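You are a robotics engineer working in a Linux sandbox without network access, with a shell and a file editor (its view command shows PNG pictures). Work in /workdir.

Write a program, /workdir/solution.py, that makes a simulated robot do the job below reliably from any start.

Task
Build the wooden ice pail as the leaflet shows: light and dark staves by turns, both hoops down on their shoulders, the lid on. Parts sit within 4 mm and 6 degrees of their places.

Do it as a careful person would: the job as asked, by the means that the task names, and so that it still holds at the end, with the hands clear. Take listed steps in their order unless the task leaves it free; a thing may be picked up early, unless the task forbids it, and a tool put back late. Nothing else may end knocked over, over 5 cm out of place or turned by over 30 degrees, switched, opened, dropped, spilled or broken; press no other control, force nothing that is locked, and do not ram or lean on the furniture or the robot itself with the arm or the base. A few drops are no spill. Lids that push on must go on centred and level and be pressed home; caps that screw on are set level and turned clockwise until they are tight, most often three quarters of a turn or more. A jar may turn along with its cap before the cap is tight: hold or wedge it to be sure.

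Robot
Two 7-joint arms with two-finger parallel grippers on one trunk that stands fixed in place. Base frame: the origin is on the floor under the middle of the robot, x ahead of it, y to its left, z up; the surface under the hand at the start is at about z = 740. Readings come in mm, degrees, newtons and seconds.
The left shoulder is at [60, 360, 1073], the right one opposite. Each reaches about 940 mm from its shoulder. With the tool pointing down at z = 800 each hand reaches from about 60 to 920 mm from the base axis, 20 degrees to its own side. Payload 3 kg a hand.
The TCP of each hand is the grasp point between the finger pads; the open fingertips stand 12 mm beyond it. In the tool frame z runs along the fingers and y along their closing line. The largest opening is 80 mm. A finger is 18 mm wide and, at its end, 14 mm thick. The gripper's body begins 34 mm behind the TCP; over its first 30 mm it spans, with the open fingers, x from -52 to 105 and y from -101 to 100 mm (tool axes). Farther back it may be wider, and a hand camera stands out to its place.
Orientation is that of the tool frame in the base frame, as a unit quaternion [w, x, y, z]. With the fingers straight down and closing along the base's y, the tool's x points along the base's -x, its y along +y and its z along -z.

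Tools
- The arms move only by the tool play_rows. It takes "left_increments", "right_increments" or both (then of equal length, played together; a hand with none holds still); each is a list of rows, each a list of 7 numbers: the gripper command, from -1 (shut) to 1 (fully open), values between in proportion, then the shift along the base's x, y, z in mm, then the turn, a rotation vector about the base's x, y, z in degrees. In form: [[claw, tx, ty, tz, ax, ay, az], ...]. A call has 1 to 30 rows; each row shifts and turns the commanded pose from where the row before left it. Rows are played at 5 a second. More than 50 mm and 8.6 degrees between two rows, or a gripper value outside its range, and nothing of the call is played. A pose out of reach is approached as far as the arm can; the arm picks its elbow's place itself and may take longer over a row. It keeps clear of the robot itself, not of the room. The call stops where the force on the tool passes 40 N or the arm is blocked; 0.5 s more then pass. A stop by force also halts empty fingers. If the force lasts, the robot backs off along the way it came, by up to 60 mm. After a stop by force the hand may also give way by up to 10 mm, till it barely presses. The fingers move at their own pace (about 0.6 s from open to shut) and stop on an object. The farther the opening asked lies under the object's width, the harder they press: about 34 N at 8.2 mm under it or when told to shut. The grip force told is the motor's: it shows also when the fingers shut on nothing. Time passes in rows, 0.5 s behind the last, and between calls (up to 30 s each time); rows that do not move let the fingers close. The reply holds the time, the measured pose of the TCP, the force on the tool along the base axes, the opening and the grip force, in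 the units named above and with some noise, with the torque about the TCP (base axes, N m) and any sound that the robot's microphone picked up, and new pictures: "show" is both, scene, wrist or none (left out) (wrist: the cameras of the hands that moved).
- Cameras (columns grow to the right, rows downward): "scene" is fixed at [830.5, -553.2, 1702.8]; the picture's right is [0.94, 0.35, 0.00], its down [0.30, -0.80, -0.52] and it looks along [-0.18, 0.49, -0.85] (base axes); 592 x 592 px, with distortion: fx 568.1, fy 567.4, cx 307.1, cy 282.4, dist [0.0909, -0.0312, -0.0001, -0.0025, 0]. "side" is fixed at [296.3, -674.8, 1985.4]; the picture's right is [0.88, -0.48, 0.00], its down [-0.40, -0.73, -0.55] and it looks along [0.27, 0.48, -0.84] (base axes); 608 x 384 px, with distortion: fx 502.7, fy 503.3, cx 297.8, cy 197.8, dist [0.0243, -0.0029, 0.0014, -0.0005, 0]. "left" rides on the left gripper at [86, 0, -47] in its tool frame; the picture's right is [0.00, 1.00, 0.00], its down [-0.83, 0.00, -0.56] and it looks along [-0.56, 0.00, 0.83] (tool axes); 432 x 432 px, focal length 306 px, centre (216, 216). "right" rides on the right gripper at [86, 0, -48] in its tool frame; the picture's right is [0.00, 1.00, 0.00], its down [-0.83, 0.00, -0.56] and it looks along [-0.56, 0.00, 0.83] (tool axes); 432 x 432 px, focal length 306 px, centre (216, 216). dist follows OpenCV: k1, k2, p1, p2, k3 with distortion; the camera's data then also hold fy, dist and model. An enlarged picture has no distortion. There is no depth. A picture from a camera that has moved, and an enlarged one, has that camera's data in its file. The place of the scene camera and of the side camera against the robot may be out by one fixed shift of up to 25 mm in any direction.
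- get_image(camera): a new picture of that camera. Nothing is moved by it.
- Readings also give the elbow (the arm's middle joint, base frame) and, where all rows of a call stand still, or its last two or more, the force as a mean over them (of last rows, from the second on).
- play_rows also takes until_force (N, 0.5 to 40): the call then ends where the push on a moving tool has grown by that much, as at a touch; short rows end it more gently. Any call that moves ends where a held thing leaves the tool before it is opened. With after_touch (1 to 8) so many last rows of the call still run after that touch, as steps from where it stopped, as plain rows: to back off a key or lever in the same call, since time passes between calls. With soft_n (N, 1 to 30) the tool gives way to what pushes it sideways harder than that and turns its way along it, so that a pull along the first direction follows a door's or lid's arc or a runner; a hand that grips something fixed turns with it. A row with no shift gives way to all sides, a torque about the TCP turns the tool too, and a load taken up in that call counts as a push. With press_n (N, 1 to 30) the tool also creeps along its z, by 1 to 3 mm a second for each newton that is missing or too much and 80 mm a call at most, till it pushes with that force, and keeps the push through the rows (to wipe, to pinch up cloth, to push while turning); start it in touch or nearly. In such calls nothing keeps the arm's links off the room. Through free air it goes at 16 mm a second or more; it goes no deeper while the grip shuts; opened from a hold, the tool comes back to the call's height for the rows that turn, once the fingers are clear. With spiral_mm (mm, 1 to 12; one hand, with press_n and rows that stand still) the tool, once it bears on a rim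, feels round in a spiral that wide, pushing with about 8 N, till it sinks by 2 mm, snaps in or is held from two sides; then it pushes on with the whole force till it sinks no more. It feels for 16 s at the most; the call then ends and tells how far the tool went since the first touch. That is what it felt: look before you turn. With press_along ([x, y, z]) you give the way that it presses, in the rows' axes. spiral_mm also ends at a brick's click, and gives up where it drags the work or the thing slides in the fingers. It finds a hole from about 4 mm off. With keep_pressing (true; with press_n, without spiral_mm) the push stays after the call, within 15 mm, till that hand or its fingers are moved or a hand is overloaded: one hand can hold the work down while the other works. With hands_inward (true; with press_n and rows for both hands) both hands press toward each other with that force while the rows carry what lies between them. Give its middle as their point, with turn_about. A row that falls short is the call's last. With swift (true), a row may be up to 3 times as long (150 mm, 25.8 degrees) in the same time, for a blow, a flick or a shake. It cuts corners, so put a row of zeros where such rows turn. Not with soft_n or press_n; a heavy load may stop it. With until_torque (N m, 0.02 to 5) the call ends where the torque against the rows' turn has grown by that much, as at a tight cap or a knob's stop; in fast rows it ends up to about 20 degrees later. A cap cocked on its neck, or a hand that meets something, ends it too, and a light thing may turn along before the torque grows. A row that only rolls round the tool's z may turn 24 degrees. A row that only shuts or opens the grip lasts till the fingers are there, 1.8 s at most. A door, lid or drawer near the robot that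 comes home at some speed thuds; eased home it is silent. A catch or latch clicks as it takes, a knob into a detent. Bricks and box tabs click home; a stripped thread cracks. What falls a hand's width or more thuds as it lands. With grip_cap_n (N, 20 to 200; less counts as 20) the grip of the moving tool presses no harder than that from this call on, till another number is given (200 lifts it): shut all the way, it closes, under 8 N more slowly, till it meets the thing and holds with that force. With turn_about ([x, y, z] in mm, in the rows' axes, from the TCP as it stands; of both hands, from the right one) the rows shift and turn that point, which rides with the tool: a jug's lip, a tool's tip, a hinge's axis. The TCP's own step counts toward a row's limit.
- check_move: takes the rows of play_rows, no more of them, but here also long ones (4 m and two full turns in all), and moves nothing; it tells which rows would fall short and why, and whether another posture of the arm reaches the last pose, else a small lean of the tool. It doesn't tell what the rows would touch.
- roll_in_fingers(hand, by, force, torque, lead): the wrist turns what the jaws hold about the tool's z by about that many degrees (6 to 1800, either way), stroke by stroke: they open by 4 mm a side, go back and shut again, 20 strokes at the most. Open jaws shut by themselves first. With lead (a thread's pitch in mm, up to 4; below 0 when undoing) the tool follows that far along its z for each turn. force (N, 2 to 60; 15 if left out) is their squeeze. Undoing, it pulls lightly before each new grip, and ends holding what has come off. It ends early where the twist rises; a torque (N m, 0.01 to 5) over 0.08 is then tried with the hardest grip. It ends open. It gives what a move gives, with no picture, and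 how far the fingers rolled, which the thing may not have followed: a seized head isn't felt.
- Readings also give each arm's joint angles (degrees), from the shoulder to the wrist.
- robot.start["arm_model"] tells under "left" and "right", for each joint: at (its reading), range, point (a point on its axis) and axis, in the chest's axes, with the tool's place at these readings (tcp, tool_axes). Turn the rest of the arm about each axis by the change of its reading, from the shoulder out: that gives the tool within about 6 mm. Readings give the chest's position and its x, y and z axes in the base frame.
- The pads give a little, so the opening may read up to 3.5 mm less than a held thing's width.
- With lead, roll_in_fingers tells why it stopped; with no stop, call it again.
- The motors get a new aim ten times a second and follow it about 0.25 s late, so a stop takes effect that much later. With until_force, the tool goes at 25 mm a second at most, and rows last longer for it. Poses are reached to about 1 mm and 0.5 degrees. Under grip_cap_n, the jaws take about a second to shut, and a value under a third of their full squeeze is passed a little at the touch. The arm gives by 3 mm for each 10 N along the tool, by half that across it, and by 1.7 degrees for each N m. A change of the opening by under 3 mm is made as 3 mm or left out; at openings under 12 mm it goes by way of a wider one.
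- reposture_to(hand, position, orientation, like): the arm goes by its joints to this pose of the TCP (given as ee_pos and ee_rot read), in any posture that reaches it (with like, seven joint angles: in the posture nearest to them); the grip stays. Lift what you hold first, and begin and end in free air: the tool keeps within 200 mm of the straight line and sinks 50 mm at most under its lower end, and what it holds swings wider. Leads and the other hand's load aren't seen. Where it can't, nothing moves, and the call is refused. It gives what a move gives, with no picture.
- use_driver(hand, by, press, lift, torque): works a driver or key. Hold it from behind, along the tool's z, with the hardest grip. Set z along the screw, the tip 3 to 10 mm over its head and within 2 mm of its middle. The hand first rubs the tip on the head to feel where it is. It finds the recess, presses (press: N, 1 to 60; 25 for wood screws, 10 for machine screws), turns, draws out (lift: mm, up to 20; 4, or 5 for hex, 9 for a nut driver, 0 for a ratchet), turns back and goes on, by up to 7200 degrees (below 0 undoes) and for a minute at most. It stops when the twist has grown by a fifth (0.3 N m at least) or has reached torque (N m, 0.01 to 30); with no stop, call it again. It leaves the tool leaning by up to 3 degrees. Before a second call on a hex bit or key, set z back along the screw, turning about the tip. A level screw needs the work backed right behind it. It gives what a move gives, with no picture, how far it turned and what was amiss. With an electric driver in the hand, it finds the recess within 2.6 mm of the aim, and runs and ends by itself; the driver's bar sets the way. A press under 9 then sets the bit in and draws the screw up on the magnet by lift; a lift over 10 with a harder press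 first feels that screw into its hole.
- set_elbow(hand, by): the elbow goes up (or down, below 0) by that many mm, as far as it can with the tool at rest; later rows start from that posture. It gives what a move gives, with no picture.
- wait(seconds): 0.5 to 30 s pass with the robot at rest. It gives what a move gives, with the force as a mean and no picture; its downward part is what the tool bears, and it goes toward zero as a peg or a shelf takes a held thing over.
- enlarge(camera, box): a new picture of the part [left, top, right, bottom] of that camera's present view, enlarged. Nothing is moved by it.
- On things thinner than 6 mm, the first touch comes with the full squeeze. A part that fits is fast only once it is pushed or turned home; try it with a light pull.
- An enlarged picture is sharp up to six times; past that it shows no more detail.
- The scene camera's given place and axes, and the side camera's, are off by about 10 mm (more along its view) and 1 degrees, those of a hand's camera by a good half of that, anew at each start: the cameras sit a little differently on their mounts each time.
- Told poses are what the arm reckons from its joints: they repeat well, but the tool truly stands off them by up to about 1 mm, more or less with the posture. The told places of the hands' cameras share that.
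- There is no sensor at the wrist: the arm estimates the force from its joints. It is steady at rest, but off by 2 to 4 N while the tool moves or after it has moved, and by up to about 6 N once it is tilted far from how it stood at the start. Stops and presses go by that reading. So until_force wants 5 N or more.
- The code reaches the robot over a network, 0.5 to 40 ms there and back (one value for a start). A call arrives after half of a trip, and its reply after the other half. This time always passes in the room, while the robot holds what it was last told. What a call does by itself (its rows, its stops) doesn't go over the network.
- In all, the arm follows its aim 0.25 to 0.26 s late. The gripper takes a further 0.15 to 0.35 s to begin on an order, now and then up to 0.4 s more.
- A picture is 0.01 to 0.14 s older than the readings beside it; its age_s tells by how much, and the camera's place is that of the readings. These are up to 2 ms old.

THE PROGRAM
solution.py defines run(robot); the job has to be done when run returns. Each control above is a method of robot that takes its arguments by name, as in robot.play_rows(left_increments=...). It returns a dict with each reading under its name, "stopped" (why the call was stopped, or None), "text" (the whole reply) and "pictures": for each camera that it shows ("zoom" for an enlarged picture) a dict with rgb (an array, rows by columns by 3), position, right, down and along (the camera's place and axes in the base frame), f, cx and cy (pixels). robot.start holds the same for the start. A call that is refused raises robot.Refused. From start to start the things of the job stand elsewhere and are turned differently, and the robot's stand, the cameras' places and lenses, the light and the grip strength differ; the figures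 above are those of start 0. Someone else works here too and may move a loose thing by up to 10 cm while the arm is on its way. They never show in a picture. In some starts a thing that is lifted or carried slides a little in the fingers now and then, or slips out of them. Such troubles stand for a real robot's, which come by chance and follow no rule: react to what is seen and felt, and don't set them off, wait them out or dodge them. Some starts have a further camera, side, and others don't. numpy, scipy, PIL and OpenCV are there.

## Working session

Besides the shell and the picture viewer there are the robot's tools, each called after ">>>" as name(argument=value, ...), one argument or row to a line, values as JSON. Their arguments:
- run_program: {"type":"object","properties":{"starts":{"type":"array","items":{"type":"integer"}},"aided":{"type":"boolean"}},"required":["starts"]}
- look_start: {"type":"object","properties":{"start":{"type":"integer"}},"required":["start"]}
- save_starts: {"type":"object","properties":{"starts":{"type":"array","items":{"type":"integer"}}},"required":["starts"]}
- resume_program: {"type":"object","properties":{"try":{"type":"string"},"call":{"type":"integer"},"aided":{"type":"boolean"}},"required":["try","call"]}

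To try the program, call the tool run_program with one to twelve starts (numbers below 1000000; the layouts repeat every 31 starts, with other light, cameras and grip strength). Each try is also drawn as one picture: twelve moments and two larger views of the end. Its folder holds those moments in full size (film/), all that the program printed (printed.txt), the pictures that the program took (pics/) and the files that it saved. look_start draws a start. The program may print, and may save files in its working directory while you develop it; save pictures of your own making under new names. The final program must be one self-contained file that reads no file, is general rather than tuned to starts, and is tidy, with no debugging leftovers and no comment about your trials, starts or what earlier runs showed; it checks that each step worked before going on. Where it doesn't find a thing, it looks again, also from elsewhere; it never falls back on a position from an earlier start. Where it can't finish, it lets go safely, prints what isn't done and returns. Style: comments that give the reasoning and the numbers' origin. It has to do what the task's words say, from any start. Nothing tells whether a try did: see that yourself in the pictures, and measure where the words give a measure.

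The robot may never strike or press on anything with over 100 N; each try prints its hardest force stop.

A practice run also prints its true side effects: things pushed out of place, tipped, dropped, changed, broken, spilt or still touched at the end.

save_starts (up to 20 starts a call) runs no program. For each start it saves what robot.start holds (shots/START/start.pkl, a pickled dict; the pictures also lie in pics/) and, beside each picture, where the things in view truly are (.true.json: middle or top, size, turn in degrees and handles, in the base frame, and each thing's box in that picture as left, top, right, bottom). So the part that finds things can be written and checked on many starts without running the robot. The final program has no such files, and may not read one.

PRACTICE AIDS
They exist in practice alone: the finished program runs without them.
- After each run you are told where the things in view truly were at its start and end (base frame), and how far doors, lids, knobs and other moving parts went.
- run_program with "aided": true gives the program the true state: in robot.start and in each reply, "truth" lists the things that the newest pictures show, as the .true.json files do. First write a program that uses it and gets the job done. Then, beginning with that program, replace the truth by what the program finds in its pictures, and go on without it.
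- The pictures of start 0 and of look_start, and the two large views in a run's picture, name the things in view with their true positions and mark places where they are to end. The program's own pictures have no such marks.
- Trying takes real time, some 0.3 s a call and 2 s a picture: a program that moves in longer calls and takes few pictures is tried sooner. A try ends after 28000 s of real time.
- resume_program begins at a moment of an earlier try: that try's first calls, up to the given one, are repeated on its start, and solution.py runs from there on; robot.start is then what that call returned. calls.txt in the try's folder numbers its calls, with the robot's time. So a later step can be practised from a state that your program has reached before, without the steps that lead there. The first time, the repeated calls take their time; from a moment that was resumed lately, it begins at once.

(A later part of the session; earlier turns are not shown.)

```bash
cd /workdir && cat src/30_vision.py src/40_arm.py
```

```text
# ------------------------------------------------------------------ vision

# The hand camera in the tool frame as the robot tells it (x right, y down, z along the view).
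TOLD_MOUNT = pose((85.9, 0, -47.7), rot('y', -34.22) @ rot('z', 90))
PICTURE, FOCAL = 432, 305.8
# How far a tool may truly stand off its told pose: shifts, then turns.
TOOL_DOUBT = (0.7, 0.7, 0.7, 0.12, 0.12, 0.12)
# Between flat pads a part can only slide along them and turn about the closing line (tool axes).
PADS = (2, 0.25, 2, 0.7, 2, 0.25)
# Search width and tolerance in pixels for each round of a fit.
WIDE = ((14, 8), (10, 5), (6, 3), (4, 2), (3, 1.5), (2, 1))
NARROW = WIDE[2:]
TURNS = 12                      # edge directions that a search tells apart


class Node:
    """A pose relative to a parent (None: the base frame), and what is believed of it beforehand."""

    def __init__(self, T, doubt=TOOL_DOUBT, parent=None):
        self.parent = parent
        self.believe(doubt, T)

    def believe(self, doubt, T=None):
        """doubt: the likely errors, three shifts and three turns, along the parent's axes."""
        self.T = (self.T if T is None else T).copy()
        self.prior, R = self.T.copy(), self.T[:3, :3]
        lever = self.T[:3, 3] if doubt is PADS else np.zeros(3)     # a held part turns about the TCP
        scale = np.block([[R, np.radians(np.cross(lever, R.T).T)], [np.zeros((3, 3)), R]]) / np.c_[list(doubt)]
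        self.stiffness = scale.T @ scale

    def chain(self):
        return (self.parent.chain() if self.parent else []) + [self]

    def world(self):
        return self.parent.world() @ self.T if self.parent else self.T


class Thing:
    """A shape at a pose."""

    def __init__(self, name, shape, node=None):
        self.name, self.shape, self.node = name, shape, node

    def pose(self):
        return self.node.world()

    def middle(self):
        return apply(self.pose(), self.shape.middle)


class View:
    """A hand camera's picture.  tool is the hand's pose when it was taken and
    mount the camera's pose on the hand; a fit may adjust both."""

    def __init__(self, picture, mount):
        axes = Rotation.from_matrix(np.array([picture[k] for k in ('right', 'down', 'along')]).T)
        self.told = pose(picture['position'], axes.as_matrix()) @ inv(TOLD_MOUNT)
        self.tool, self.mount = Node(self.told), mount
        self.rgb, self.f = picture['rgb'], picture['f']
        self.centre = np.array([picture['cx'], picture['cy']]) - 0.5
        # The root evens out the grain between bright and dark faces.
        self.image = cv2.GaussianBlur(np.sqrt(self.rgb.astype(np.float32) + 10), (0, 0), 0.7)
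        self.hands = []         # the robot's hands, which hide things in this picture
        self.maps = {}

    def camera(self):
        return self.tool.world() @ self.mount.T

    def pixels(self, X):
        return self.f * X[..., :2] / np.maximum(X[..., 2:], 1.0) + self.centre

    def across(self, X, D):
        """Unit normals in the picture of edges along D at X, and their pixels per mm."""
        t = D[:, :2] - X[:, :2] / X[:, 2:] * D[:, 2:]
        length = norm(t, axis=1) + 1e-9
        return np.c_[-t[:, 1], t[:, 0]] / length[:, None], length * self.f / X[:, 2]

    def unhidden(self, points, others):
        """Which points (base frame) are hidden neither by others nor by the fingers."""
        eye = self.camera()[:3, 3]
        seen = np.ones(len(points), bool)
        for other in list(others) + self.hands:
            if seen.any():
                back = inv(other.pose())
                seen[seen] = ~other.shape.hides(apply(back, eye), apply(back, points[seen]))
        return seen

    def shows(self, points, others=()):
        """Which points are in the picture and not hidden."""
        X = apply(inv(self.camera()), points)
        u = self.pixels(X)
        seen = (X[:, 2] > 20) & (u > 4).all(1) & (u < PICTURE - 5).all(1)
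        seen[seen] = self.unhidden(points[seen], others)
        return seen

    def edges_of(self, thing, others):
        """The thing's edge points, tangents and lengths that this picture should show."""
        T = thing.pose()
        P, D, L = thing.shape.outline(apply(inv(T), self.camera()[:3, 3]))
        seen = self.shows(apply(T, P), [o for o in others if o is not thing])
        return P[seen], D[seen], L[seen]

    def nearest_edges(self, u, normals, width, tolerance):
        """Along each normal: the offset of the likeliest edge, and its strength (0: none)."""
        steps = np.arange(-width - 1, width + 1.01, 0.5)
        along = np.c_[normals[:, 1], -normals[:, 0]]
        profile = 0
        for k in (-2, -1, 0, 1, 2):
            at = (u[:, None] + steps[None, :, None] * normals[:, None] + k * along[:, None]).astype(np.float32)
            profile = profile + cv2.remap(self.image, at[..., 0], at[..., 1], cv2.INTER_CUBIC,
                                          borderMode=cv2.BORDER_REPLICATE) / 5
        slope = norm(profile[:, 2:] - profile[:, :-2], axis=2)
        steps = steps[2:-2]
        a, b, c = slope[:, :-2], slope[:, 1:-1], slope[:, 2:]
        peak = (b > a) & (b >= c) & (b > 0.14)          # grain alone stays under this
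        best = (peak * np.sqrt(b) * np.exp(-0.5 * (steps / tolerance) ** 2)).argmax(1)
        a, b, c, peak = (v[np.arange(len(u)), best] for v in (a, b, c, peak))
        return steps[best] + 0.25 * (a - c) / np.minimum(a - 2 * b + c, -1e-6), b * peak

    def edge_maps(self, spread):
        """For each edge direction, how much more edge lies within spread pixels than is usual there."""
        if spread not in self.maps:
            gx, gy = (cv2.Sobel(self.image, cv2.CV_32F, *d) / 8 for d in ((1, 0), (0, 1)))
            c, s = (cv2.GaussianBlur(m.sum(2), (0, 0), 0.8) for m in (gx * gx - gy * gy, 2 * gx * gy))
            power = np.hypot(c, s)
            strength = power / (power + max(0.03, 8 * np.median(power)))
            angle = np.arctan2(s, c) / 2
            disc = cv2.getStructuringElement(cv2.MORPH_ELLIPSE, (2 * spread - 1,) * 2)
            maps = np.array([cv2.GaussianBlur(cv2.dilate(strength * np.cos(angle - k * np.pi / TURNS) ** 16, disc),
                                              (0, 0), 0.5 * spread) for k in range(TURNS)], np.float32)
            self.maps[spread] = maps - 0.7 * cv2.GaussianBlur(maps.mean(0), (0, 0), 4.0 * spread)
        return self.maps[spread]

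    def scan(self, shape, T, shifts, step, others):
        """Edge evidence for the shape at T moved by each shift (base frame), which lie step mm
        apart, and the length of edge in pixels that it rests on."""
        camera = self.camera()
        A = inv(camera) @ T
        middle = apply(A, shape.middle)
        slack = self.f * (shape.radius + norm(shifts, axis=1).max()) / max(middle[2], 1.0)
        if middle[2] < 40 or abs(self.pixels(middle) - PICTURE / 2).max() > PICTURE / 2 + slack:
            return 0.0, 0.0
        P, D, L = shape.outline(inv(A)[:3, 3])
        X = apply(A, P)
        keep = np.flatnonzero((X[:, 2] > 20) & self.unhidden(apply(T, P), others))
        if len(keep) < 8:
            return 0.0, 0.0
        every = len(keep) // 140 + 1
        X, D, L = X[keep[::every]], D[keep[::every]], L[keep[::every]] * every
        normals, scale = self.across(X, D @ A[:3, :3].T)
        turn = np.round(np.arctan2(normals[:, 1], normals[:, 0]) * TURNS / np.pi).astype(int) % TURNS
        maps = self.edge_maps(int(np.clip(round(0.6 * step * self.f / np.median(X[:, 2])), 1, 8)))
        u = self.pixels(X.astype(np.float32) + (shifts @ camera[:3, :3]).astype(np.float32)[:, None])
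        u = np.rint(u).astype(np.int32)
        inside = ((u >= 0) & (u < PICTURE)).all(2)
        u *= inside[..., None]
        return (maps[turn, u[..., 1], u[..., 0]] * inside) @ (L * scale), inside @ (L * scale)

    def colour(self, thing, others):
        """The median colour of the thing's faces, or None if too little of them shows."""
        T, camera = thing.pose(), self.camera()
        paint = thing.shape.paint
        paint = apply(T, paint[~thing.shape.hides(apply(inv(T), camera[:3, 3]), paint)])
        paint = paint[self.shows(paint, [o for o in others if o is not thing])]
        if len(paint) < 4:
            return None
        u = np.rint(self.pixels(apply(inv(camera), paint))).astype(int)
        return np.median(self.rgb[u[:, 1], u[:, 0]], axis=0) + 1.0


def scan(views, shape, poses, shifts, step, others=(), count=1):
    """Tries each pose at each shift; returns the best-scoring places, each well apart from the better ones."""
    found = []
    for T in poses:
        sums, lengths = zip(*[v.scan(shape, T, shifts, step, others) for v in views])
        # The added length keeps a few edges at a picture's border from scoring well.
        scores = sum(sums, np.zeros(len(shifts))) / (sum(lengths) + 250.0)
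        found.append((scores.max(), pose(shifts[scores.argmax()]) @ T))
    best = []
    for _, T in sorted(found, key=lambda entry: -entry[0]):
        if len(best) < count and all(norm(T[:3, 3] - U[:3, 3]) > 2.5 * step for U in best):
            best.append(T)
    return best


def search(views, shape, poses, half, step, others=(), count=1):
    """Scans over the table, up to half (x, y) from each pose."""
    # What shows of a shape changes with its place, so a wide area is taken tile by tile.
    tiles = np.ceil(np.array(half) / 65.0).astype(int)
    reach = np.array(half) / tiles
    middles = grid(*[(2 * np.arange(n) - n + 1) * r for n, r in zip(tiles, reach)], [0])
    return scan(views, shape, [pose(m) @ T for m in middles for T in poses],
                grid(span(reach[0], step), span(reach[1], step), [0]), step, others, count)


class Match:
    """A thing's edge points in one view, paired with edges found in the picture."""

    def __init__(self, view, thing, edges, width, tolerance):
        self.view, self.thing = view, thing
        P, D, L = edges
        A = inv(view.camera()) @ thing.pose()
        X = apply(A, P)
        u = view.pixels(X)
        self.normals, scale = view.across(X, D @ A[:3, :3].T)
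        offsets, strength = view.nearest_edges(u, self.normals, width, tolerance)
        self.points, self.found = P, u + offsets[:, None] * self.normals
        # Points that crowd together in the picture tell no more than one of them does.
        self.share = np.minimum(1.0, L * scale / 6)
        self.weights = np.minimum(1.0, strength / 0.6) * self.share
        self.hits = (strength > 0) & (abs(offsets) < 1.3)
        self.marks = np.minimum(1.0, strength / 0.5) * np.exp(-0.5 * (offsets / np.hypot(0.8, 0.15 * scale)) ** 2)

    def linearise(self, index):
        """Residuals in pixels, and their derivatives by the nodes in index."""
        view, camera = self.view, self.view.camera()
        W = apply(self.thing.pose(), self.points)
        X = apply(inv(camera), W)
        residuals = ((view.pixels(X) - self.found) * self.normals).sum(1)
        slope = np.c_[self.normals, -(self.normals * X[:, :2]).sum(1) / X[:, 2]] * (view.f / X[:, 2:])
        slope = slope @ camera[:3, :3].T
        frames = [(n, n.world(), 1) for n in self.thing.node.chain()]
        frames += [(n, n.world(), -1) for n in view.tool.chain()] + [(view.mount, camera, -1)]
        J = np.zeros((len(W), 6 * len(index)))
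        for node, F, sign in frames:
            if node in index:
                g = slope @ F[:3, :3]
                k = 6 * index[node]
                J[:, k:k + 6] += sign * np.c_[g, np.radians(np.cross(apply(inv(F), W), g))]
        return residuals, J


def adjust(matches, nodes, tolerance, rounds=3):
    """Gauss-Newton steps on the nodes; residuals well over tolerance count for little."""
    index = {node: k for k, node in enumerate(nodes)}
    for _ in range(rounds):
        H = block_diag(*[n.stiffness for n in nodes])
        b = H @ np.concatenate([to_vector(inv(n.prior) @ n.T) for n in nodes])
        for match in matches:
            r, J = match.linearise(index)
            # Neighbouring points err together, so each is credited with 1 px, not its own 0.2 px.
            w = match.weights / (1 + (r / (0.5 * tolerance)) ** 2)
            H += J.T @ (J * w[:, None])
            b += J.T @ (w * r)
        for node, d in zip(nodes, np.linalg.solve(H, -b).reshape(-1, 6)):
            node.T = node.T @ from_vector(d)


def pair_up(pairs, others, width, tolerance, cache=None):
    cache = {} if cache is None else cache
    for view, thing in pairs:
        if (view, thing) not in cache:
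            cache[view, thing] = view.edges_of(thing, others)
    return [Match(v, t, cache[v, t], width, tolerance) for v, t in pairs if len(cache[v, t][0]) >= 3]


def fit(pairs, nodes, others=(), schedule=WIDE):
    """Moves the nodes till each (view, thing) pair's edges lie on the picture's; returns the matches."""
    cache = {}
    for k, (width, tolerance) in enumerate(schedule):
        if k == 2:
            cache = {}          # what is hidden may have changed with the first, large steps
        adjust(pair_up(pairs, others, width, tolerance, cache), nodes, tolerance)
    return pair_up(pairs, others, 2, 1, cache)


def support(matches, thing=None):
    """The share of a thing's expected edges that the pictures really show."""
    mine = [m for m in matches if thing is None or m.thing is thing]
    return sum((m.share * m.marks).sum() for m in mine) / (sum(m.share.sum() for m in mine) + 3.0)


# -------------------------------------------------------------------- arms

DOWN = np.diag([-1.0, 1.0, -1.0])       # fingers straight down, camera on the robot's side
# From the arm model: the wrist's centre lies 207 mm behind the TCP and 88 mm beside the tool's
# axis, and gets 719 mm from the shoulder when the elbow is straight.
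WRIST_BEHIND, WRIST_BESIDE, STRETCH_LIMIT = 207.0, 88.0, 712.0
# Joint 7 lets the tool turn from -119 to 209 degrees (mirrored on the left) against the arm's heading.
ROLL_RANGE = (-119.0, 209.0)


def tool_axes(yaw, tilt=0.0):
    """Tool axes turned by yaw; tilt above 0 swings the fingers away from the camera's side."""
    return rot('z', yaw) @ rot('y', -tilt) @ DOWN


class Arm:
    def __init__(self, robot, name):
        self.robot, self.name = robot, name
        self.side = 1 if name == 'right' else -1
        self.shoulder = np.array([60.0, -360.0 * self.side, 1073.0])
        # The told mount is off by about 6 mm and 0.6 degrees.
        self.mount = Node(TOLD_MOUNT, (7, 7, 7, 0.7, 0.7, 0.7))
        self.claw, self.held, self.reply, self.stopped = 1.0, None, robot.start, None
        self.node = Node(np.eye(4))     # what is held hangs on this
        self.grip = None                # the Grip with which it is held
        # The joints stick and slip, so the tool is at up to 0.5 mm from its aim.
        self.at = self.aim = self.measured()

    @property
    def at(self):
        return self.node.T

    @at.setter
    def at(self, T):
        self.node.T = T

    def read(self, key):
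        return self.reply[f'{self.name}_{key}']

    def measured(self):
        w, x, y, z = self.read('ee_rot')
        return pose(self.read('ee_pos'), Rotation.from_quat([x, y, z, w]).as_matrix())

    def width(self):
        return self.read('grip_width')

    def holds(self):
        """Whether the opening fits the held part; the pads give by up to 3.5 mm."""
        return max(self.grip.width - 3.8, 1.0) < self.width() < self.grip.width + 2.5

    def stretch(self, T):
        """How far from the shoulder the wrist's centre has to be for a tool pose (or many)."""
        z = T[..., :3, 2]
        v = T[..., :3, 3] - WRIST_BEHIND * z - self.shoulder
        return np.hypot((v * z).sum(-1), norm(np.cross(v, z), axis=-1) - WRIST_BESIDE)

    def angles(self, T):
        """A tool pose's yaw, unwound as joint 7 has to take it, and its swing off the vertical."""
        x, y, z, w = Rotation.from_matrix(T[:3, :3] @ DOWN).as_quat()
        ahead = heading(T[:3, 3] - self.shoulder)
        middle = ahead + self.side * np.mean(ROLL_RANGE)
        yaw = middle + wrap(2 * np.degrees(np.arctan2(z, w)) - middle)
        return yaw, Rotation.from_matrix(rot('z', -yaw) @ T[:3, :3] @ DOWN).as_rotvec(degrees=True)

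    def roll_room(self, T):
        """Roughly how many degrees joint 7 has left at a tool pose."""
        roll = self.side * (self.angles(T)[0] - heading(T[:3, 3] - self.shoulder))
        return min(roll - ROLL_RANGE[0], ROLL_RANGE[1] - roll)

    def between(self, A, B, step, turn):
        """Poses from A (left out) to B, at most step mm and turn degrees apart.  The swing turns
        along with the yaw, so a part that is upright at both ends is upright all the way."""
        (yaw_a, swing_a), (yaw_b, swing_b) = self.angles(A), self.angles(B)
        rows = max(norm(B[:3, 3] - A[:3, 3]) / step, (abs(yaw_b - yaw_a) + norm(swing_b - swing_a)) / turn)
        return [pose(A[:3, 3] + t * (B[:3, 3] - A[:3, 3]),
                     rot('z', yaw_a + t * (yaw_b - yaw_a))
                     @ from_vector(np.r_[0, 0, 0, swing_a + t * (swing_b - swing_a)])[:3, :3] @ DOWN)
                for t in np.linspace(0, 1, max(1, int(np.ceil(rows))) + 1)[1:]]

    def path(self, targets, step, turn=8.0, start=None):
        starts = [self.aim if start is None else start] + list(targets)
        return [T for A, B in zip(starts, targets) for T in self.between(A, B, step, turn)]

    def within_reach(self, T, limit=STRETCH_LIMIT - 15):
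        """The pose, drawn level towards the shoulder as far as the arm needs."""
        while self.stretch(T) > limit and norm((T[:3, 3] - self.shoulder)[:2]) > 300:
            T = pose(-4 * direction(heading(T[:3, 3] - self.shoulder))) @ T
        return T

    def route(self, A, B, height):
        """Corners of a way from A up to a height of the TCP, across, and down to B."""
        up, over = (raised(T, max(0.0, height - T[2, 3])) for T in (A, B))
        across = [self.within_reach(T) for T in self.between(up, over, 90.0, 24.0)[:-1]]
        return [up] + across + [over, B]

    def rows(self, poses):
        rows = []
        for A, B in zip([self.aim] + poses, poses):
            turn = Rotation.from_matrix(B[:3, :3] @ A[:3, :3].T).as_rotvec(degrees=True)
            rows.append([float(v) for v in (self.claw, *(B[:3, 3] - A[:3, 3]), *turn)])
        return rows

    def can_follow(self, targets):
        """Whether the robot's own check finds the straight moves through targets in reach."""
        rows = self.rows(self.path(targets, 400.0, 60.0))
        try:
            return 'every row is in reach' in self.robot.check_move(**{f'{self.name}_increments': rows})['text']
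        except self.robot.Refused:      # more rows or turns than one check takes: the model has to do
            return True

    def play(self, poses, **options):
        """Plays the poses; False if the robot stopped on the way."""
        for k in range(0, len(poses), 30):
            chunk = poses[k:k + 30]
            self.reply = self.robot.play_rows(**{f'{self.name}_increments': self.rows(chunk)}, **options)
            self.at, self.aim, self.stopped = self.measured(), chunk[-1], self.reply['stopped']
            if self.stopped:
                self.aim = self.at
                return False
        return True

    def move(self, *targets, step=40.0):
        """Straight moves through free air, begun and ended gently so that a held part isn't jerked."""
        corners = [self.aim] + self.path(targets, step)
        corners = corners[:1] + [B for A, B in zip(corners, corners[1:]) if norm(to_vector(inv(A) @ B)) > 0.01]
        poses = []
        for k, (A, B) in enumerate(zip(corners, corners[1:])):
            poses += self.between(A, B, step / 2.5, 3.5) if k in (0, len(corners) - 2) else [B]
        if not self.play(poses):
            raise Setback(f'the {self.name} arm was stopped on its way: {self.stopped}')

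    def reposture(self, T, joints):
        """Goes to a pose by the joints, in the posture nearest to the one given; False if refused."""
        x, y, z, w = Rotation.from_matrix(T[:3, :3]).as_quat()
        try:
            self.reply = self.robot.reposture_to(hand=self.name, position=T[:3, 3].tolist(),
                                                 orientation=[w, x, y, z], like=list(joints))
        except self.robot.Refused:
            return False
        self.at = self.aim = self.measured()
        return not self.reply['stopped']

    def feel(self, target, force, step=4.0):
        """A slow straight move that ends at a touch; True if nothing was touched."""
        return self.play(self.path([target], step, 1.0), until_force=force)

    def ease(self):
        """Takes the push off a hand that bears down on something, so that it won't drop as it lets go."""
        if self.at[2, 3] - self.aim[2, 3] > 1.5:
            self.play([raised(self.aim, self.at[2, 3] - self.aim[2, 3] - 1.0)])

    def put_down(self, T, slow):
        """Goes straight down to T or to a touch, the last mm of the way slowly."""
        if self.feel(raised(T, slow), 7, 4.0):
            self.feel(T, 7, 1.2)
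        self.ease()

    def settle(self):
        self.reply = self.robot.wait(seconds=0.5)
        self.at = self.measured()

    def jaws(self, opening):
        """Sets the opening (0: shut with the full squeeze) and waits for the fingers."""
        claw = float(np.clip(opening / 40.0 - 1, -1, 1))
        if claw != self.claw:
            self.claw = claw
            self.play([self.aim])

    def camera_pose(self, point, distance, yaw, tilt=0.0):
        """The tool pose that has a point in the middle of the picture."""
        axes = tool_axes(yaw, tilt)
        return pose(point - axes @ (self.mount.T[:3, 3] + distance * self.mount.T[:3, 2]), axes)

    def picture(self, points=None, margin=10.0):
        """A View, enlarged to the points (base frame) and margin mm round them."""
        box = None
        if points is not None:
            X = apply(inv(self.at @ self.mount.T), points)
            X = X[X[:, 2] > 20]
            if len(X):
                u = FOCAL * X[:, :2] / X[:, 2:] + PICTURE / 2
                pad = FOCAL * margin / X[:, 2:]
                low, high = np.clip((u - pad).min(0), 0, PICTURE), np.clip((u + pad).max(0), 0, PICTURE)
                size = int(max((high - low).max(), PICTURE / 6))        # sharp up to six times
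                corner = np.clip((low + high - size) / 2, 0, PICTURE - size).astype(int)
                if size < 0.9 * PICTURE:
                    box = [int(v) for v in (*corner, *(corner + size))]
        if box:
            view = View(self.robot.enlarge(camera=self.name, box=box)['pictures']['zoom'], self.mount)
        else:
            view = View(self.robot.get_image(camera=self.name)['pictures'][self.name], self.mount)
        view.hands = [Thing('fingers', hand_shape(finger_boxes(self.width())), view.tool)]
        self.at = view.told             # the camera's place is told more finely than the tool's
        # After a stop the aim is known only roughly; on average it lies where the tool does.
        self.aim = self.aim @ from_vector(0.3 * to_vector(inv(self.aim) @ self.at))
        return view
```

```bash
cd /workdir && cat src/50_parts.py src/60_bench.py
```

```text
# ------------------------------------------------------------------- parts

# What is believed of a pose before a fit (likely errors: shifts, then turns).
STANDING = (20, 20, 0.7, 0.15, 0.15, 15)        # flat on the board
LOOSE = (20, 20, 5, 3, 3, 15)                   # at rest somewhere, perhaps over the board's edge
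KNOWN = (4, 4, 1, 0.6, 0.6, 3)                  # where it was last seen
PLACED = (2, 2, 2, 1.5, 1.5, 1.5)               # just let go of
SEATED = (0.4, 0.4, 0.3, 0.4, 0.4, 0.6)         # the play that the fits leave
# Support (see there) is about 0.6 to 0.9 for a true fit, and under 0.45 for chance edges.
SURE = 0.5


class Part(Thing):
    def __init__(self, name, kind, T):
        super().__init__(name, SHAPES[kind], Node(T, LOOSE))
        self.kind, self.seat = kind, None       # seat: its place on the foot, once it is there
        self.tried = []                         # the tool poses at which it has been taken

    def put(self, T, doubt, parent=None):
        """Gives the part a pose relative to a parent node."""
        self.node.parent = parent
        self.node.believe(doubt, T)


def is_round(kind):
    return kind in ('liner', 'drain plate', 'lid')


def has_fallen(T):
    return lean(T) > 45


def spun(kind, T, turns):
    """A part's pose, turned by each angle about the vertical through its middle."""
    if is_round(kind) and lean(T) < 5:
        return [T]
    middle = apply(T, SHAPES[kind].middle)
    return [pose(middle) @ turned('z', a) @ pose(-middle) @ T for a in turns]


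def resting(kind, point, tip=0.0):
    """A part at rest on the board with its middle over a point, tipped over by an angle."""
    shape, R = SHAPES[kind], rot('y', tip)
    return pose((*(point - R @ shape.middle)[:2], BOARD_Z - (shape.cloud @ R[2]).min()), R)


def lookalikes(kind, T):
    """Poses in which a part has nearly the same outline as at T."""
    if kind.endswith('hoop'):           # only the lugs tell these apart
        return [T @ turned('z', a) for a in (0, 45, 90, 135)]
    middle = SHAPES[kind].middle
    flips = {'stave': 'xyz', 'liner': 'x'}.get(kind, '') if has_fallen(T) else ''
    return [T] + [T @ pose(middle) @ turned(axis, 180) @ pose(-middle) for axis in flips]


def misfit(kind, A, B):
    """How far two poses of a part lie apart: mm at its middle, and degrees."""
    middle = SHAPES[kind].middle
    D = inv(A) @ B
    return norm(apply(D, middle) - middle), lean(D) if is_round(kind) else norm(to_vector(D)[3:])


def seats(kind, turns):
    """A part's places on the foot, one for each turn about the pail's axis."""
    at = {'stave': (STAVE_APOTHEM, 0, GROOVE_FLOOR),
          'black hoop': (0, 0, GROOVE_FLOOR + LOWER_SHOULDER),
          'brass hoop': (0, 0, GROOVE_FLOOR + UPPER_SHOULDER - 1),      # it sinks 1 mm past the shoulder's edge
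          'liner': (0, 0, FOOT_TOP), 'drain plate': (0, 0, FOOT_TOP + LINER_FLOOR),
          'lid': (0, 0, FOOT_TOP + LINER_HEIGHT - LID_PLUG)}[kind]
    return [turned('z', turn) @ pose(at) for turn in turns]


def joined(parts):
    """One shape out of several parts, in the first one's frame."""
    s = Shape()
    for part in parts:
        T, shape = inv(parts[0].pose()) @ part.pose(), part.shape
        s.points += list(apply(T, shape.points))
        s.tangents += list(shape.tangents @ T[:3, :3].T)
        s.lengths += list(shape.lengths)
        s.cloud += list(apply(T, shape.cloud))
        s.solids += [planes @ inv(T) for planes in shape.solids]
    return s.finish()


# ------------------------------------------------------------------- grips

# T: the tool's pose in the part's frame; dislike: a cost that ranks the grips; width: of the
# part between the pads; coming and leaving: the openings to come down with and to let go with.
Grip = namedtuple('Grip', 'T dislike width coming leaving')


def fingertip(tilt):
    """How far the corners of a tilted pad's end lie below and ahead of the TCP."""
    c, s = np.cos(np.radians(tilt)), np.sin(np.radians(abs(tilt)))
    return 12 * c + 9 * s, 9 * c + 12 * s


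def grips(kind, fallen=False):
    """The ways to take a part.  A tilt about the closing line keeps the pads flat, and gains reach or room."""
    if kind == 'stave' and fallen:
        # Across the width of its top step, with the fingertips down on the board: it lies either
        # on its flat face or on its two shoulders, which put the board at x = 10 there.
        for (side, board), yaw, tilt in itertools.product(((1, 0.0), (-1, 10.0)), (0, 180), (15, 30, 45)):
            axes = rot('y', side * (90 - tilt)) @ tool_axes(yaw)
            yield Grip(pose((board + side * fingertip(tilt)[0], 0, 99), axes), 0.5 * abs(tilt - 30), 49.5, 72, 68)
    elif kind == 'stave':
        # By the faces of the thin top step, 2 mm clear of the shoulder.
        for yaw, tilt in grid((90, -90), span(30, 7.5)):
            at = (4.05, 0, UPPER_SHOULDER + 2 + fingertip(tilt)[0])
            yield Grip(pose(at, tool_axes(yaw, tilt)), 0.25 * abs(tilt), 8.1, 30, 17)
    elif kind.endswith('hoop'):
        # By a lug, camera outside.  A tilt keeps the palm off the staves, but puts less pad on the lug.
        for yaw, tilt in grid((0, 180), (0, 7, 12, 17, 23, 30)):
            below, ahead = fingertip(tilt)
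            at = -(SHAPES[kind].outer + 1.2 + ahead) * direction(yaw) + (below + 1.0) * UP
            yield Grip(pose(at, tool_axes(yaw, tilt)), 1.0 * tilt, 16, 32, 26)
    elif kind == 'liner':
        # By the top 12 mm of its wall: seated, the rim is only 14 mm higher than the staves.
        tilts = (-45, -35, 35, 45) if fallen else span(24, 12)
        for side, flip, tilt in grid(np.arange(0, 360, 30), (90, -90), tilts):
            at = 48.5 * direction(side) + (LINER_HEIGHT - 12 + fingertip(tilt)[0]) * UP
            yield Grip(pose(at, tool_axes(side + flip, tilt)), 0.6 * abs(tilt), 4, 26, 14)
    else:
        # By the knob.
        for yaw, tilt in grid(np.arange(0, 360, 20), (0, 10, 20, -10, -20, -30, -40)):
            height, width = (81.0, 16) if kind == 'drain plate' else (max(37.0, 20.5 + fingertip(tilt)[0]), 26)
            yield Grip(pose(height * UP, tool_axes(yaw, tilt)), 0.4 * abs(tilt), width, width + 24, width + 12)


def hang(part, axes, grip):
    """How far below the TCP a part may reach, should it slide by 8 mm and 10 degrees in the fingers."""
    points = apply(inv(grip), part.shape.cloud)
    return 8 - min((points @ (axes @ rot('y', turn))[2]).min() for turn in (-10, 0, 10))


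def box_gap(boxes, points):
    """The least distance between boxes and points."""
    if not len(points):
        return np.inf
    outside = np.maximum(boxes[:, None, 0] - points, points - boxes[:, None, 1])
    return norm(np.maximum(outside, 0), axis=2).min()


# ------------------------------------------------------ seeing the work place

PARKED_JOINTS = (-22, -30, 21, 150, 43, 45, -70)       # elbow up and in, the same for both arms
HEADROOM = 14.0
TABLE_HALF = (255, 520)     # the board and 100 mm round it


class Bench:
    """Both arms, and what is known of the things in front of them."""

    def __init__(self, robot):
        self.arms = [Arm(robot, 'left'), Arm(robot, 'right')]
        self.board, self.foot, self.parts = None, None, []

    def other(self, arm):
        return self.arms[arm is self.arms[0]]

    def things(self):
        return [t for t in [self.board, self.foot] + self.parts if t]

    def pail(self):
        return [self.foot] + [p for p in self.parts if p.seat is not None]

    def cloud(self, things):
        return np.vstack([apply(t.pose(), t.shape.cloud) for t in things] + [np.zeros((0, 3))])

    # ---- moving about

    def safe_height(self, arm, T):
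        """The TCP's height at which the hand and its load pass over everything."""
        held = [p for p in self.parts if any(a.held is p for a in self.arms)]
        # Before the survey, nothing is taller than a stave.
        top = max(BOARD_Z + STAVE_HEIGHT, *self.cloud([t for t in self.things() if t not in held])[:, 2], 0)
        lowest = (corners_of(np.vstack([finger_boxes(80), BODY_BOXES])) @ T[2, :3]).min()
        if arm.held:
            lowest = min(lowest, -hang(arm.held, T[:3, :3], inv(arm.held.node.T)))
        return top + HEADROOM - lowest

    def clear_above(self, arm, extra=0.0):
        """The hand's pose, raised clear of everything and by extra more."""
        return raised(arm.aim, max(0.0, self.safe_height(arm, arm.aim) + extra - arm.aim[2, 3]))

    def travel(self, arm, T):
        """Takes a hand to a pose over the tops of all things."""
        self.make_way(arm)
        if norm(T[:2, 3] - arm.aim[:2, 3]) < 6 and norm(to_vector(inv(T) @ arm.aim)[3:]) < 3:
            arm.move(T)
        else:
            arm.move(*arm.route(arm.aim, T, max(self.safe_height(arm, arm.aim), self.safe_height(arm, T))))

    def park(self, arm):
        """Draws a hand back out of the other one's way, with its camera on the pail.  It goes there
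        into its natural posture: left to itself the elbow wanders outwards as the wrist turns."""
        middle = self.foot.pose()[1, 3] if self.foot else 0.0
        T = pose((500, np.clip(middle, -90, 90) - 330 * arm.side, 1090), tool_axes(40 * arm.side, 28))
        if norm(T[:3, 3] - arm.aim[:3, 3]) > 45 or norm(to_vector(inv(T) @ arm.aim)[3:]) > 5:
            high = self.clear_above(arm, 50)        # a move by the joints may sink 50 mm on its way
            arm.move(self.clear_above(arm), arm.within_reach(high))
            if not arm.reposture(T, PARKED_JOINTS):
                arm.move(*arm.route(arm.aim, T, high[2, 3]))
        if not arm.held:
            arm.jaws(80)        # wide open, the fingers are out of the picture's middle

    def make_way(self, arm):
        self.park(self.other(arm))

    def view_from(self, arm, point, distance, yaw, tilt, points=None, margin=10.0):
        """A picture of a point; yaw counts from the arm's own heading."""
        T = arm.camera_pose(point, distance, heading(point - arm.shoulder) + yaw, tilt)
        self.travel(arm, arm.within_reach(raised(T, max(0.0, self.safe_height(arm, T) - T[2, 3]))))
        arm.settle()
        return arm.picture(points, margin)

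    def overview(self, aside=0.0):
        """Two pictures from each hand, which together show the board and the table round it."""
        views = []
        for arm in self.arms:
            for x, y, z, tilt in ((560, 230, 1080, 0), (724, 250, 1056, -20)):
                self.travel(arm, arm.within_reach(pose((x, (aside - y) * arm.side, z), tool_axes(0, tilt))))
                arm.settle()
                views.append(arm.picture())
        return views

    # ---- finding things

    def try_poses(self, views, thing, poses, doubt):
        """Fits a thing from each pose, and leaves it at the fit that the pictures support best."""
        others = [t for t in self.things() if t is not thing]
        best = (0.0, thing.pose())
        for T in poses:
            thing.put(T, doubt)
            best = max(best, (support(fit([(v, thing) for v in views], [thing.node], others)), thing.pose()),
                       key=lambda entry: entry[0])
        thing.put(best[1], doubt)
        return best[0]

    def calibrate(self):
        """Finds how the cameras really sit on the hands, from views of the foot from all round.
        The board's height is known, and that fixes what turning the hand can't."""
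        foot, views, matches = self.foot, [], []
        for arm in self.arms:
            for distance, yaw, tilt in ((270, -65, 10), (330, 0, 0), (290, 0, 22), (270, 65, 10)):
                views.append(self.view_from(arm, foot.middle(), distance, yaw, tilt, self.cloud([foot]), 25))
        for view in views:
            # Each picture is first fitted by itself, since its camera may be 10 mm off.
            T = search([view], foot.shape, [foot.pose() @ turned('z', a) for a in span(8, 4)], (27, 27), 3)[0]
            alone = Thing('foot', foot.shape, Node(T, (10, 10, 10, 1, 1, 5)))
            found = fit([(view, alone)], [alone.node])
            if support(found) > SURE:
                found[0].thing = foot
                matches += found
        views = [m.view for m in matches]
        if any(sum(v.mount is arm.mount for v in views) < 3 for arm in self.arms):
            return False
        foot.node.believe(STANDING)
        nodes = [foot.node] + [arm.mount for arm in self.arms] + [v.tool for v in views]
        adjust(matches, nodes, 100, 5)
        fit([(v, foot) for v in views], nodes, schedule=NARROW)
        # Had the foot been moved between the pictures, the fit would have to shift the hands.
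        if max(norm(v.tool.T[:3, 3] - v.told[:3, 3]) for v in views) < 1.2:
            return True
        for arm in self.arms:
            arm.mount.T = arm.mount.prior.copy()
        return False

    def find_foot(self, views):
        foot = Part('foot', 'foot', np.eye(4))
        poses = [pose((760, 0, BOARD_Z), rot('z', a)) for a in np.arange(0, 45, 7.5)]
        scores = []
        for T in search(views, foot.shape, poses, (190, 255), 8, count=4):
            # The cameras aren't calibrated yet, so each picture gets a fit of its own.
            each = [Thing('foot', foot.shape, Node(T, (10, 10, 10, 1, 1, 5))) for _ in views]
            scores.append((support(fit(list(zip(views, each)), [t.node for t in each])), T))
        score, T = max(scores, key=lambda entry: entry[0])
        # The foot looks the same every 45 degrees; slot 0 is the one nearest to 15 degrees left of ahead.
        foot.put(pose(T[:3, 3], rot('z', 15 + wrap(heading(T[:3, 0]) - 15, 45))), STANDING)
        return foot if score > SURE else None

    def find_board(self, views):
        board = Part('board', 'board', np.eye(4))
        poses = [pose((760, 0, BOARD_Z), rot('z', a)) for a in span(7, 1)]
        poses = search(views, board.shape, poses, (128, 190), 6, count=3)
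        return board if self.try_poses(views, board, poses, STANDING) > SURE - 0.1 else None

    def find(self, part, views, centre, half, fallen=False):
        """Searches an area of the table for a part at rest; True if it is surely found."""
        kind, others = part.kind, [t for t in self.things() if t is not part]
        poses = spun(kind, resting(kind, centre), np.arange(0, 360, 12) if kind == 'stave' else np.arange(0, 45, 7.5))
        if fallen and kind in ('stave', 'liner'):       # the others are too low to topple
            poses += spun(kind, resting(kind, centre, -90), np.arange(0, 180, 7.5))
        poses = search(views, part.shape, poses, half, 6, count=12)
        # No part stands where another one does.
        poses = [T for T in poses if all(norm((apply(T, part.shape.middle) - t.middle())[:2]) > 25
                                         for t in others if t is not self.board)][:4]
        before = part.pose()
        if self.try_poses(views, part, [U for T in poses for U in lookalikes(kind, T)], LOOSE) > SURE:
            return True
        part.put(before, LOOSE)
        return False

    def find_staves(self, views):
        """The staves start in the board's holders; the four that look brightest are the light ones."""
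        staves = [Part('stave', 'stave', self.board.pose() @ pose(h + (6.5, 0, 0), rot('z', 180))) for h in HOLDERS]
        self.parts += staves
        for stave in staves:
            if self.try_poses(views, stave, [stave.pose()], STANDING) < SURE:
                if not self.find(stave, views, stave.middle(), (130, 130)):
                    return False
        shades = []
        for stave in staves:
            # Each picture is exposed by itself, so a stave is compared with the board in the same one.
            pairs = [(v.colour(stave, self.things()), v.colour(self.board, self.things())) for v in views]
            shades.append(np.mean([a[1] / b[1] for a, b in pairs if a is not None and b is not None]))
        for rank, k in enumerate(np.argsort(shades)):
            staves[k].name = 'dark stave' if rank < 4 else 'light stave'
        return True

    def find_rest(self, views):
        for kind in ('liner', 'lid', 'drain plate', 'brass hoop', 'black hoop'):
            part = Part(kind, kind, np.eye(4))
            if not self.find(part, views, self.board.middle(), TABLE_HALF):
                return False
            self.parts.append(part)
        return True

    def survey(self):
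        """Finds everything, looking again from other places if something is missed."""
        calibrated = False
        for aside in (0, 70, -50, 120):
            self.board, self.parts = None, []
            views = self.overview(aside)
            self.foot = self.find_foot(views)
            calibrated = calibrated or (self.foot and self.calibrate())
            if self.foot and calibrated:
                self.board = self.find_board(views)
                if self.board and self.find_staves(views) and self.find_rest(views):
                    return
        raise Setback('the parts were not all found')

    def find_on_pail(self, part, views):
        """Looks for a part that has dropped onto the pail, into its place or askew above it."""
        if norm((part.middle() - self.foot.middle())[:2]) > 100:
            return False
        turns = [0] if is_round(part.kind) else np.arange(0, 360 if part.kind == 'stave' else 180, 45)
        poses = [self.foot.pose() @ seat @ from_vector((0, 0, 0, *tilt, 0))
                 for seat in seats(part.kind, turns) for tilt in grid(span(10, 10), span(10, 10))]
        rivals = scan(views, part.shape, poses, grid(span(9, 3), span(9, 3), np.arange(0, 110, 3)), 3,
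                      [t for t in self.things() if t is not part], 3)
        return self.refit(views, part, rivals, LOOSE) > SURE

    def unseat_missing(self, views):
        """Takes parts off the list of the seated that should show well on the pail but don't; returns them."""
        matches = pair_up(list(itertools.product(views, self.pail()[1:])), self.things(), 2, 1)
        missing = [p for p in self.pail()[1:] if support(matches, p) < 0.25
                   and sum(m.share.sum() for m in matches if m.thing is p) > 25]
        for part in missing:
            part.seat = None
            part.put(part.pose(), LOOSE)
        return missing

    def look_round(self):
        """Looks over the whole table again, and finds whatever is no longer where it was."""
        for aside in (0, 70, -50, 120):
            views = self.overview(aside)
            for arm in self.arms:
                self.park(arm)
                arm.settle()
                views.append(arm.picture())
            if self.see_pail(views, 130):
                self.unseat_missing(views)
                loose = [p for p in self.parts if p.seat is None]
                moved = [p for p in loose if self.refit(views, p, [], LOOSE) < SURE]
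                missing = [p for p in moved if not (self.find_on_pail(p, views)
                                                    or self.find(p, views, p.middle(), (130, 130), True)
                                                    or self.find(p, views, self.board.middle(), TABLE_HALF, True))]
                if not missing:
                    return
            else:
                missing = [self.foot]
        raise Setback(f'the {missing[0].name} is not found')

    # ---- looking closely

    def refit(self, views, part, rivals, doubt, margin=0.06):
        """Fits a part from where it is believed to be and from rival poses (base frame).  A rival
        has to be better by a margin.  Returns the support of the fit that is kept."""
        node, others = part.node, [t for t in self.things() if t is not part]
        back = inv(node.parent.world()) if node.parent else np.eye(4)
        believed, fits = node.T.copy(), []
        for k, T in enumerate([believed] + [back @ T for T in rivals]):
            if all(max(misfit(part.kind, T, U)) > 1.5 for _, _, U in fits):
                node.believe(doubt, T)
                score = support(fit([(v, part) for v in views], [node], others))
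                fits.append((score - margin * (k > 0), score, node.T.copy()))
        _, score, T = max(fits, key=lambda entry: entry[0])
        if is_round(part.kind):         # its turn about its axis can't be seen, and is kept
            T = T @ turned('z', heading((inv(T) @ believed)[:3, 0]))
        node.believe(doubt, T if score > SURE else believed)
        return score

    def look_at(self, arm, part, views):
        """Adds a picture to the views of a part at rest, and measures it; False if it isn't there."""
        arm.settle()
        views.append(arm.picture(self.cloud([part]), 18))
        others = [t for t in self.things() if t is not part]
        rivals = search(views, part.shape, spun(part.kind, part.pose(), span(12, 3)), (16, 16), 2, others)
        if has_fallen(part.pose()):
            rivals += lookalikes(part.kind, rivals[0])
        if self.refit(views, part, rivals, LOOSE if has_fallen(part.pose()) else KNOWN) < SURE:
            return False
        return support(pair_up([(views[-1], part)], others, 2, 1)) > SURE - 0.08

    def see_held(self, arm, views):
        """Measures how the held part sits in the fingers; False if it can't be made out."""
        part = arm.held
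        part.node.T = from_vector(to_vector(part.node.T @ arm.grip.T) * (1, 0, 1, 0, 1, 0)) @ inv(arm.grip.T)
        shifts = grid(span(9, 1.5), [0], span(12, 1.5)) @ arm.at[:3, :3].T
        poses = [arm.at @ turned('y', turn) @ part.node.T for turn in span(30, 1.5)]
        rivals = scan(views, part.shape, poses, shifts, 1.5, [t for t in self.things() if t is not part], 2)
        return self.refit(views, part, rivals, PADS) > SURE

    def see_pail(self, views, reach=20.0):
        """Measures where the pail stands, up to reach from where it did; False if it can't be made out."""
        pail, node = self.pail(), self.foot.node
        believed = node.T.copy()

        def fit_from(T):
            node.believe(STANDING, pose((*T[:2, 3], BOARD_Z), rot('z', heading(T[:3, 0]))))
            for part in pail[1:]:
                part.put(part.seat, SEATED, node)
            score = support(fit(list(itertools.product(views, pail)), [p.node for p in pail], self.things()))
            return score, [p.node.T.copy() for p in pail]

        best = fit_from(believed)
        step, turn, count = (2, 12, 1) if reach <= 20 else (5, 21, 3)
        for T in search(views, joined(pail), [believed @ turned('z', a) for a in span(turn, 3)], (reach, reach), step,
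                        [t for t in self.things() if t not in pail], count):
            if max(misfit('foot', T, best[1][0])) > 3:
                rival = fit_from(T)
                best = rival if rival[0] > best[0] + 0.04 else best
        for part, T in zip(pail, best[1]):
            part.node.T = T
        if best[0] < SURE - 0.08:
            node.T = believed
        return best[0] >= SURE - 0.08

    def from_other(self, arm, points):
        """A picture from the parked hand while arm works."""
        view = self.other(arm).picture(points, 10)
        view.hands.append(Thing('hand', hand_shape(np.vstack([finger_boxes(arm.width()), BODY_BOXES])), arm.node))
        return view

    def watch(self, arm, points):
        """As from_other, but the two arms' reckonings differ by a millimetre or two, so the
        pail is used to line the picture up; None if that fails."""
        view = self.from_other(arm, points)
        pail, camera = self.pail(), view.camera()
        shifts = grid(span(6, 1), span(6, 1), [0]) @ camera[:3, :3].T
        T = scan([view], joined(pail), [self.foot.pose()], shifts, 1.0, [t for t in self.things() if t not in pail])[0]
        view.tool.believe((1.5, 1.5, 1.5, 0.15, 0.15, 0.15), self.foot.pose() @ inv(T) @ view.told)
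        matches = fit([(view, p) for p in pail], [view.tool], self.things(), NARROW)
        return view if support(matches) > SURE - 0.08 else None
```

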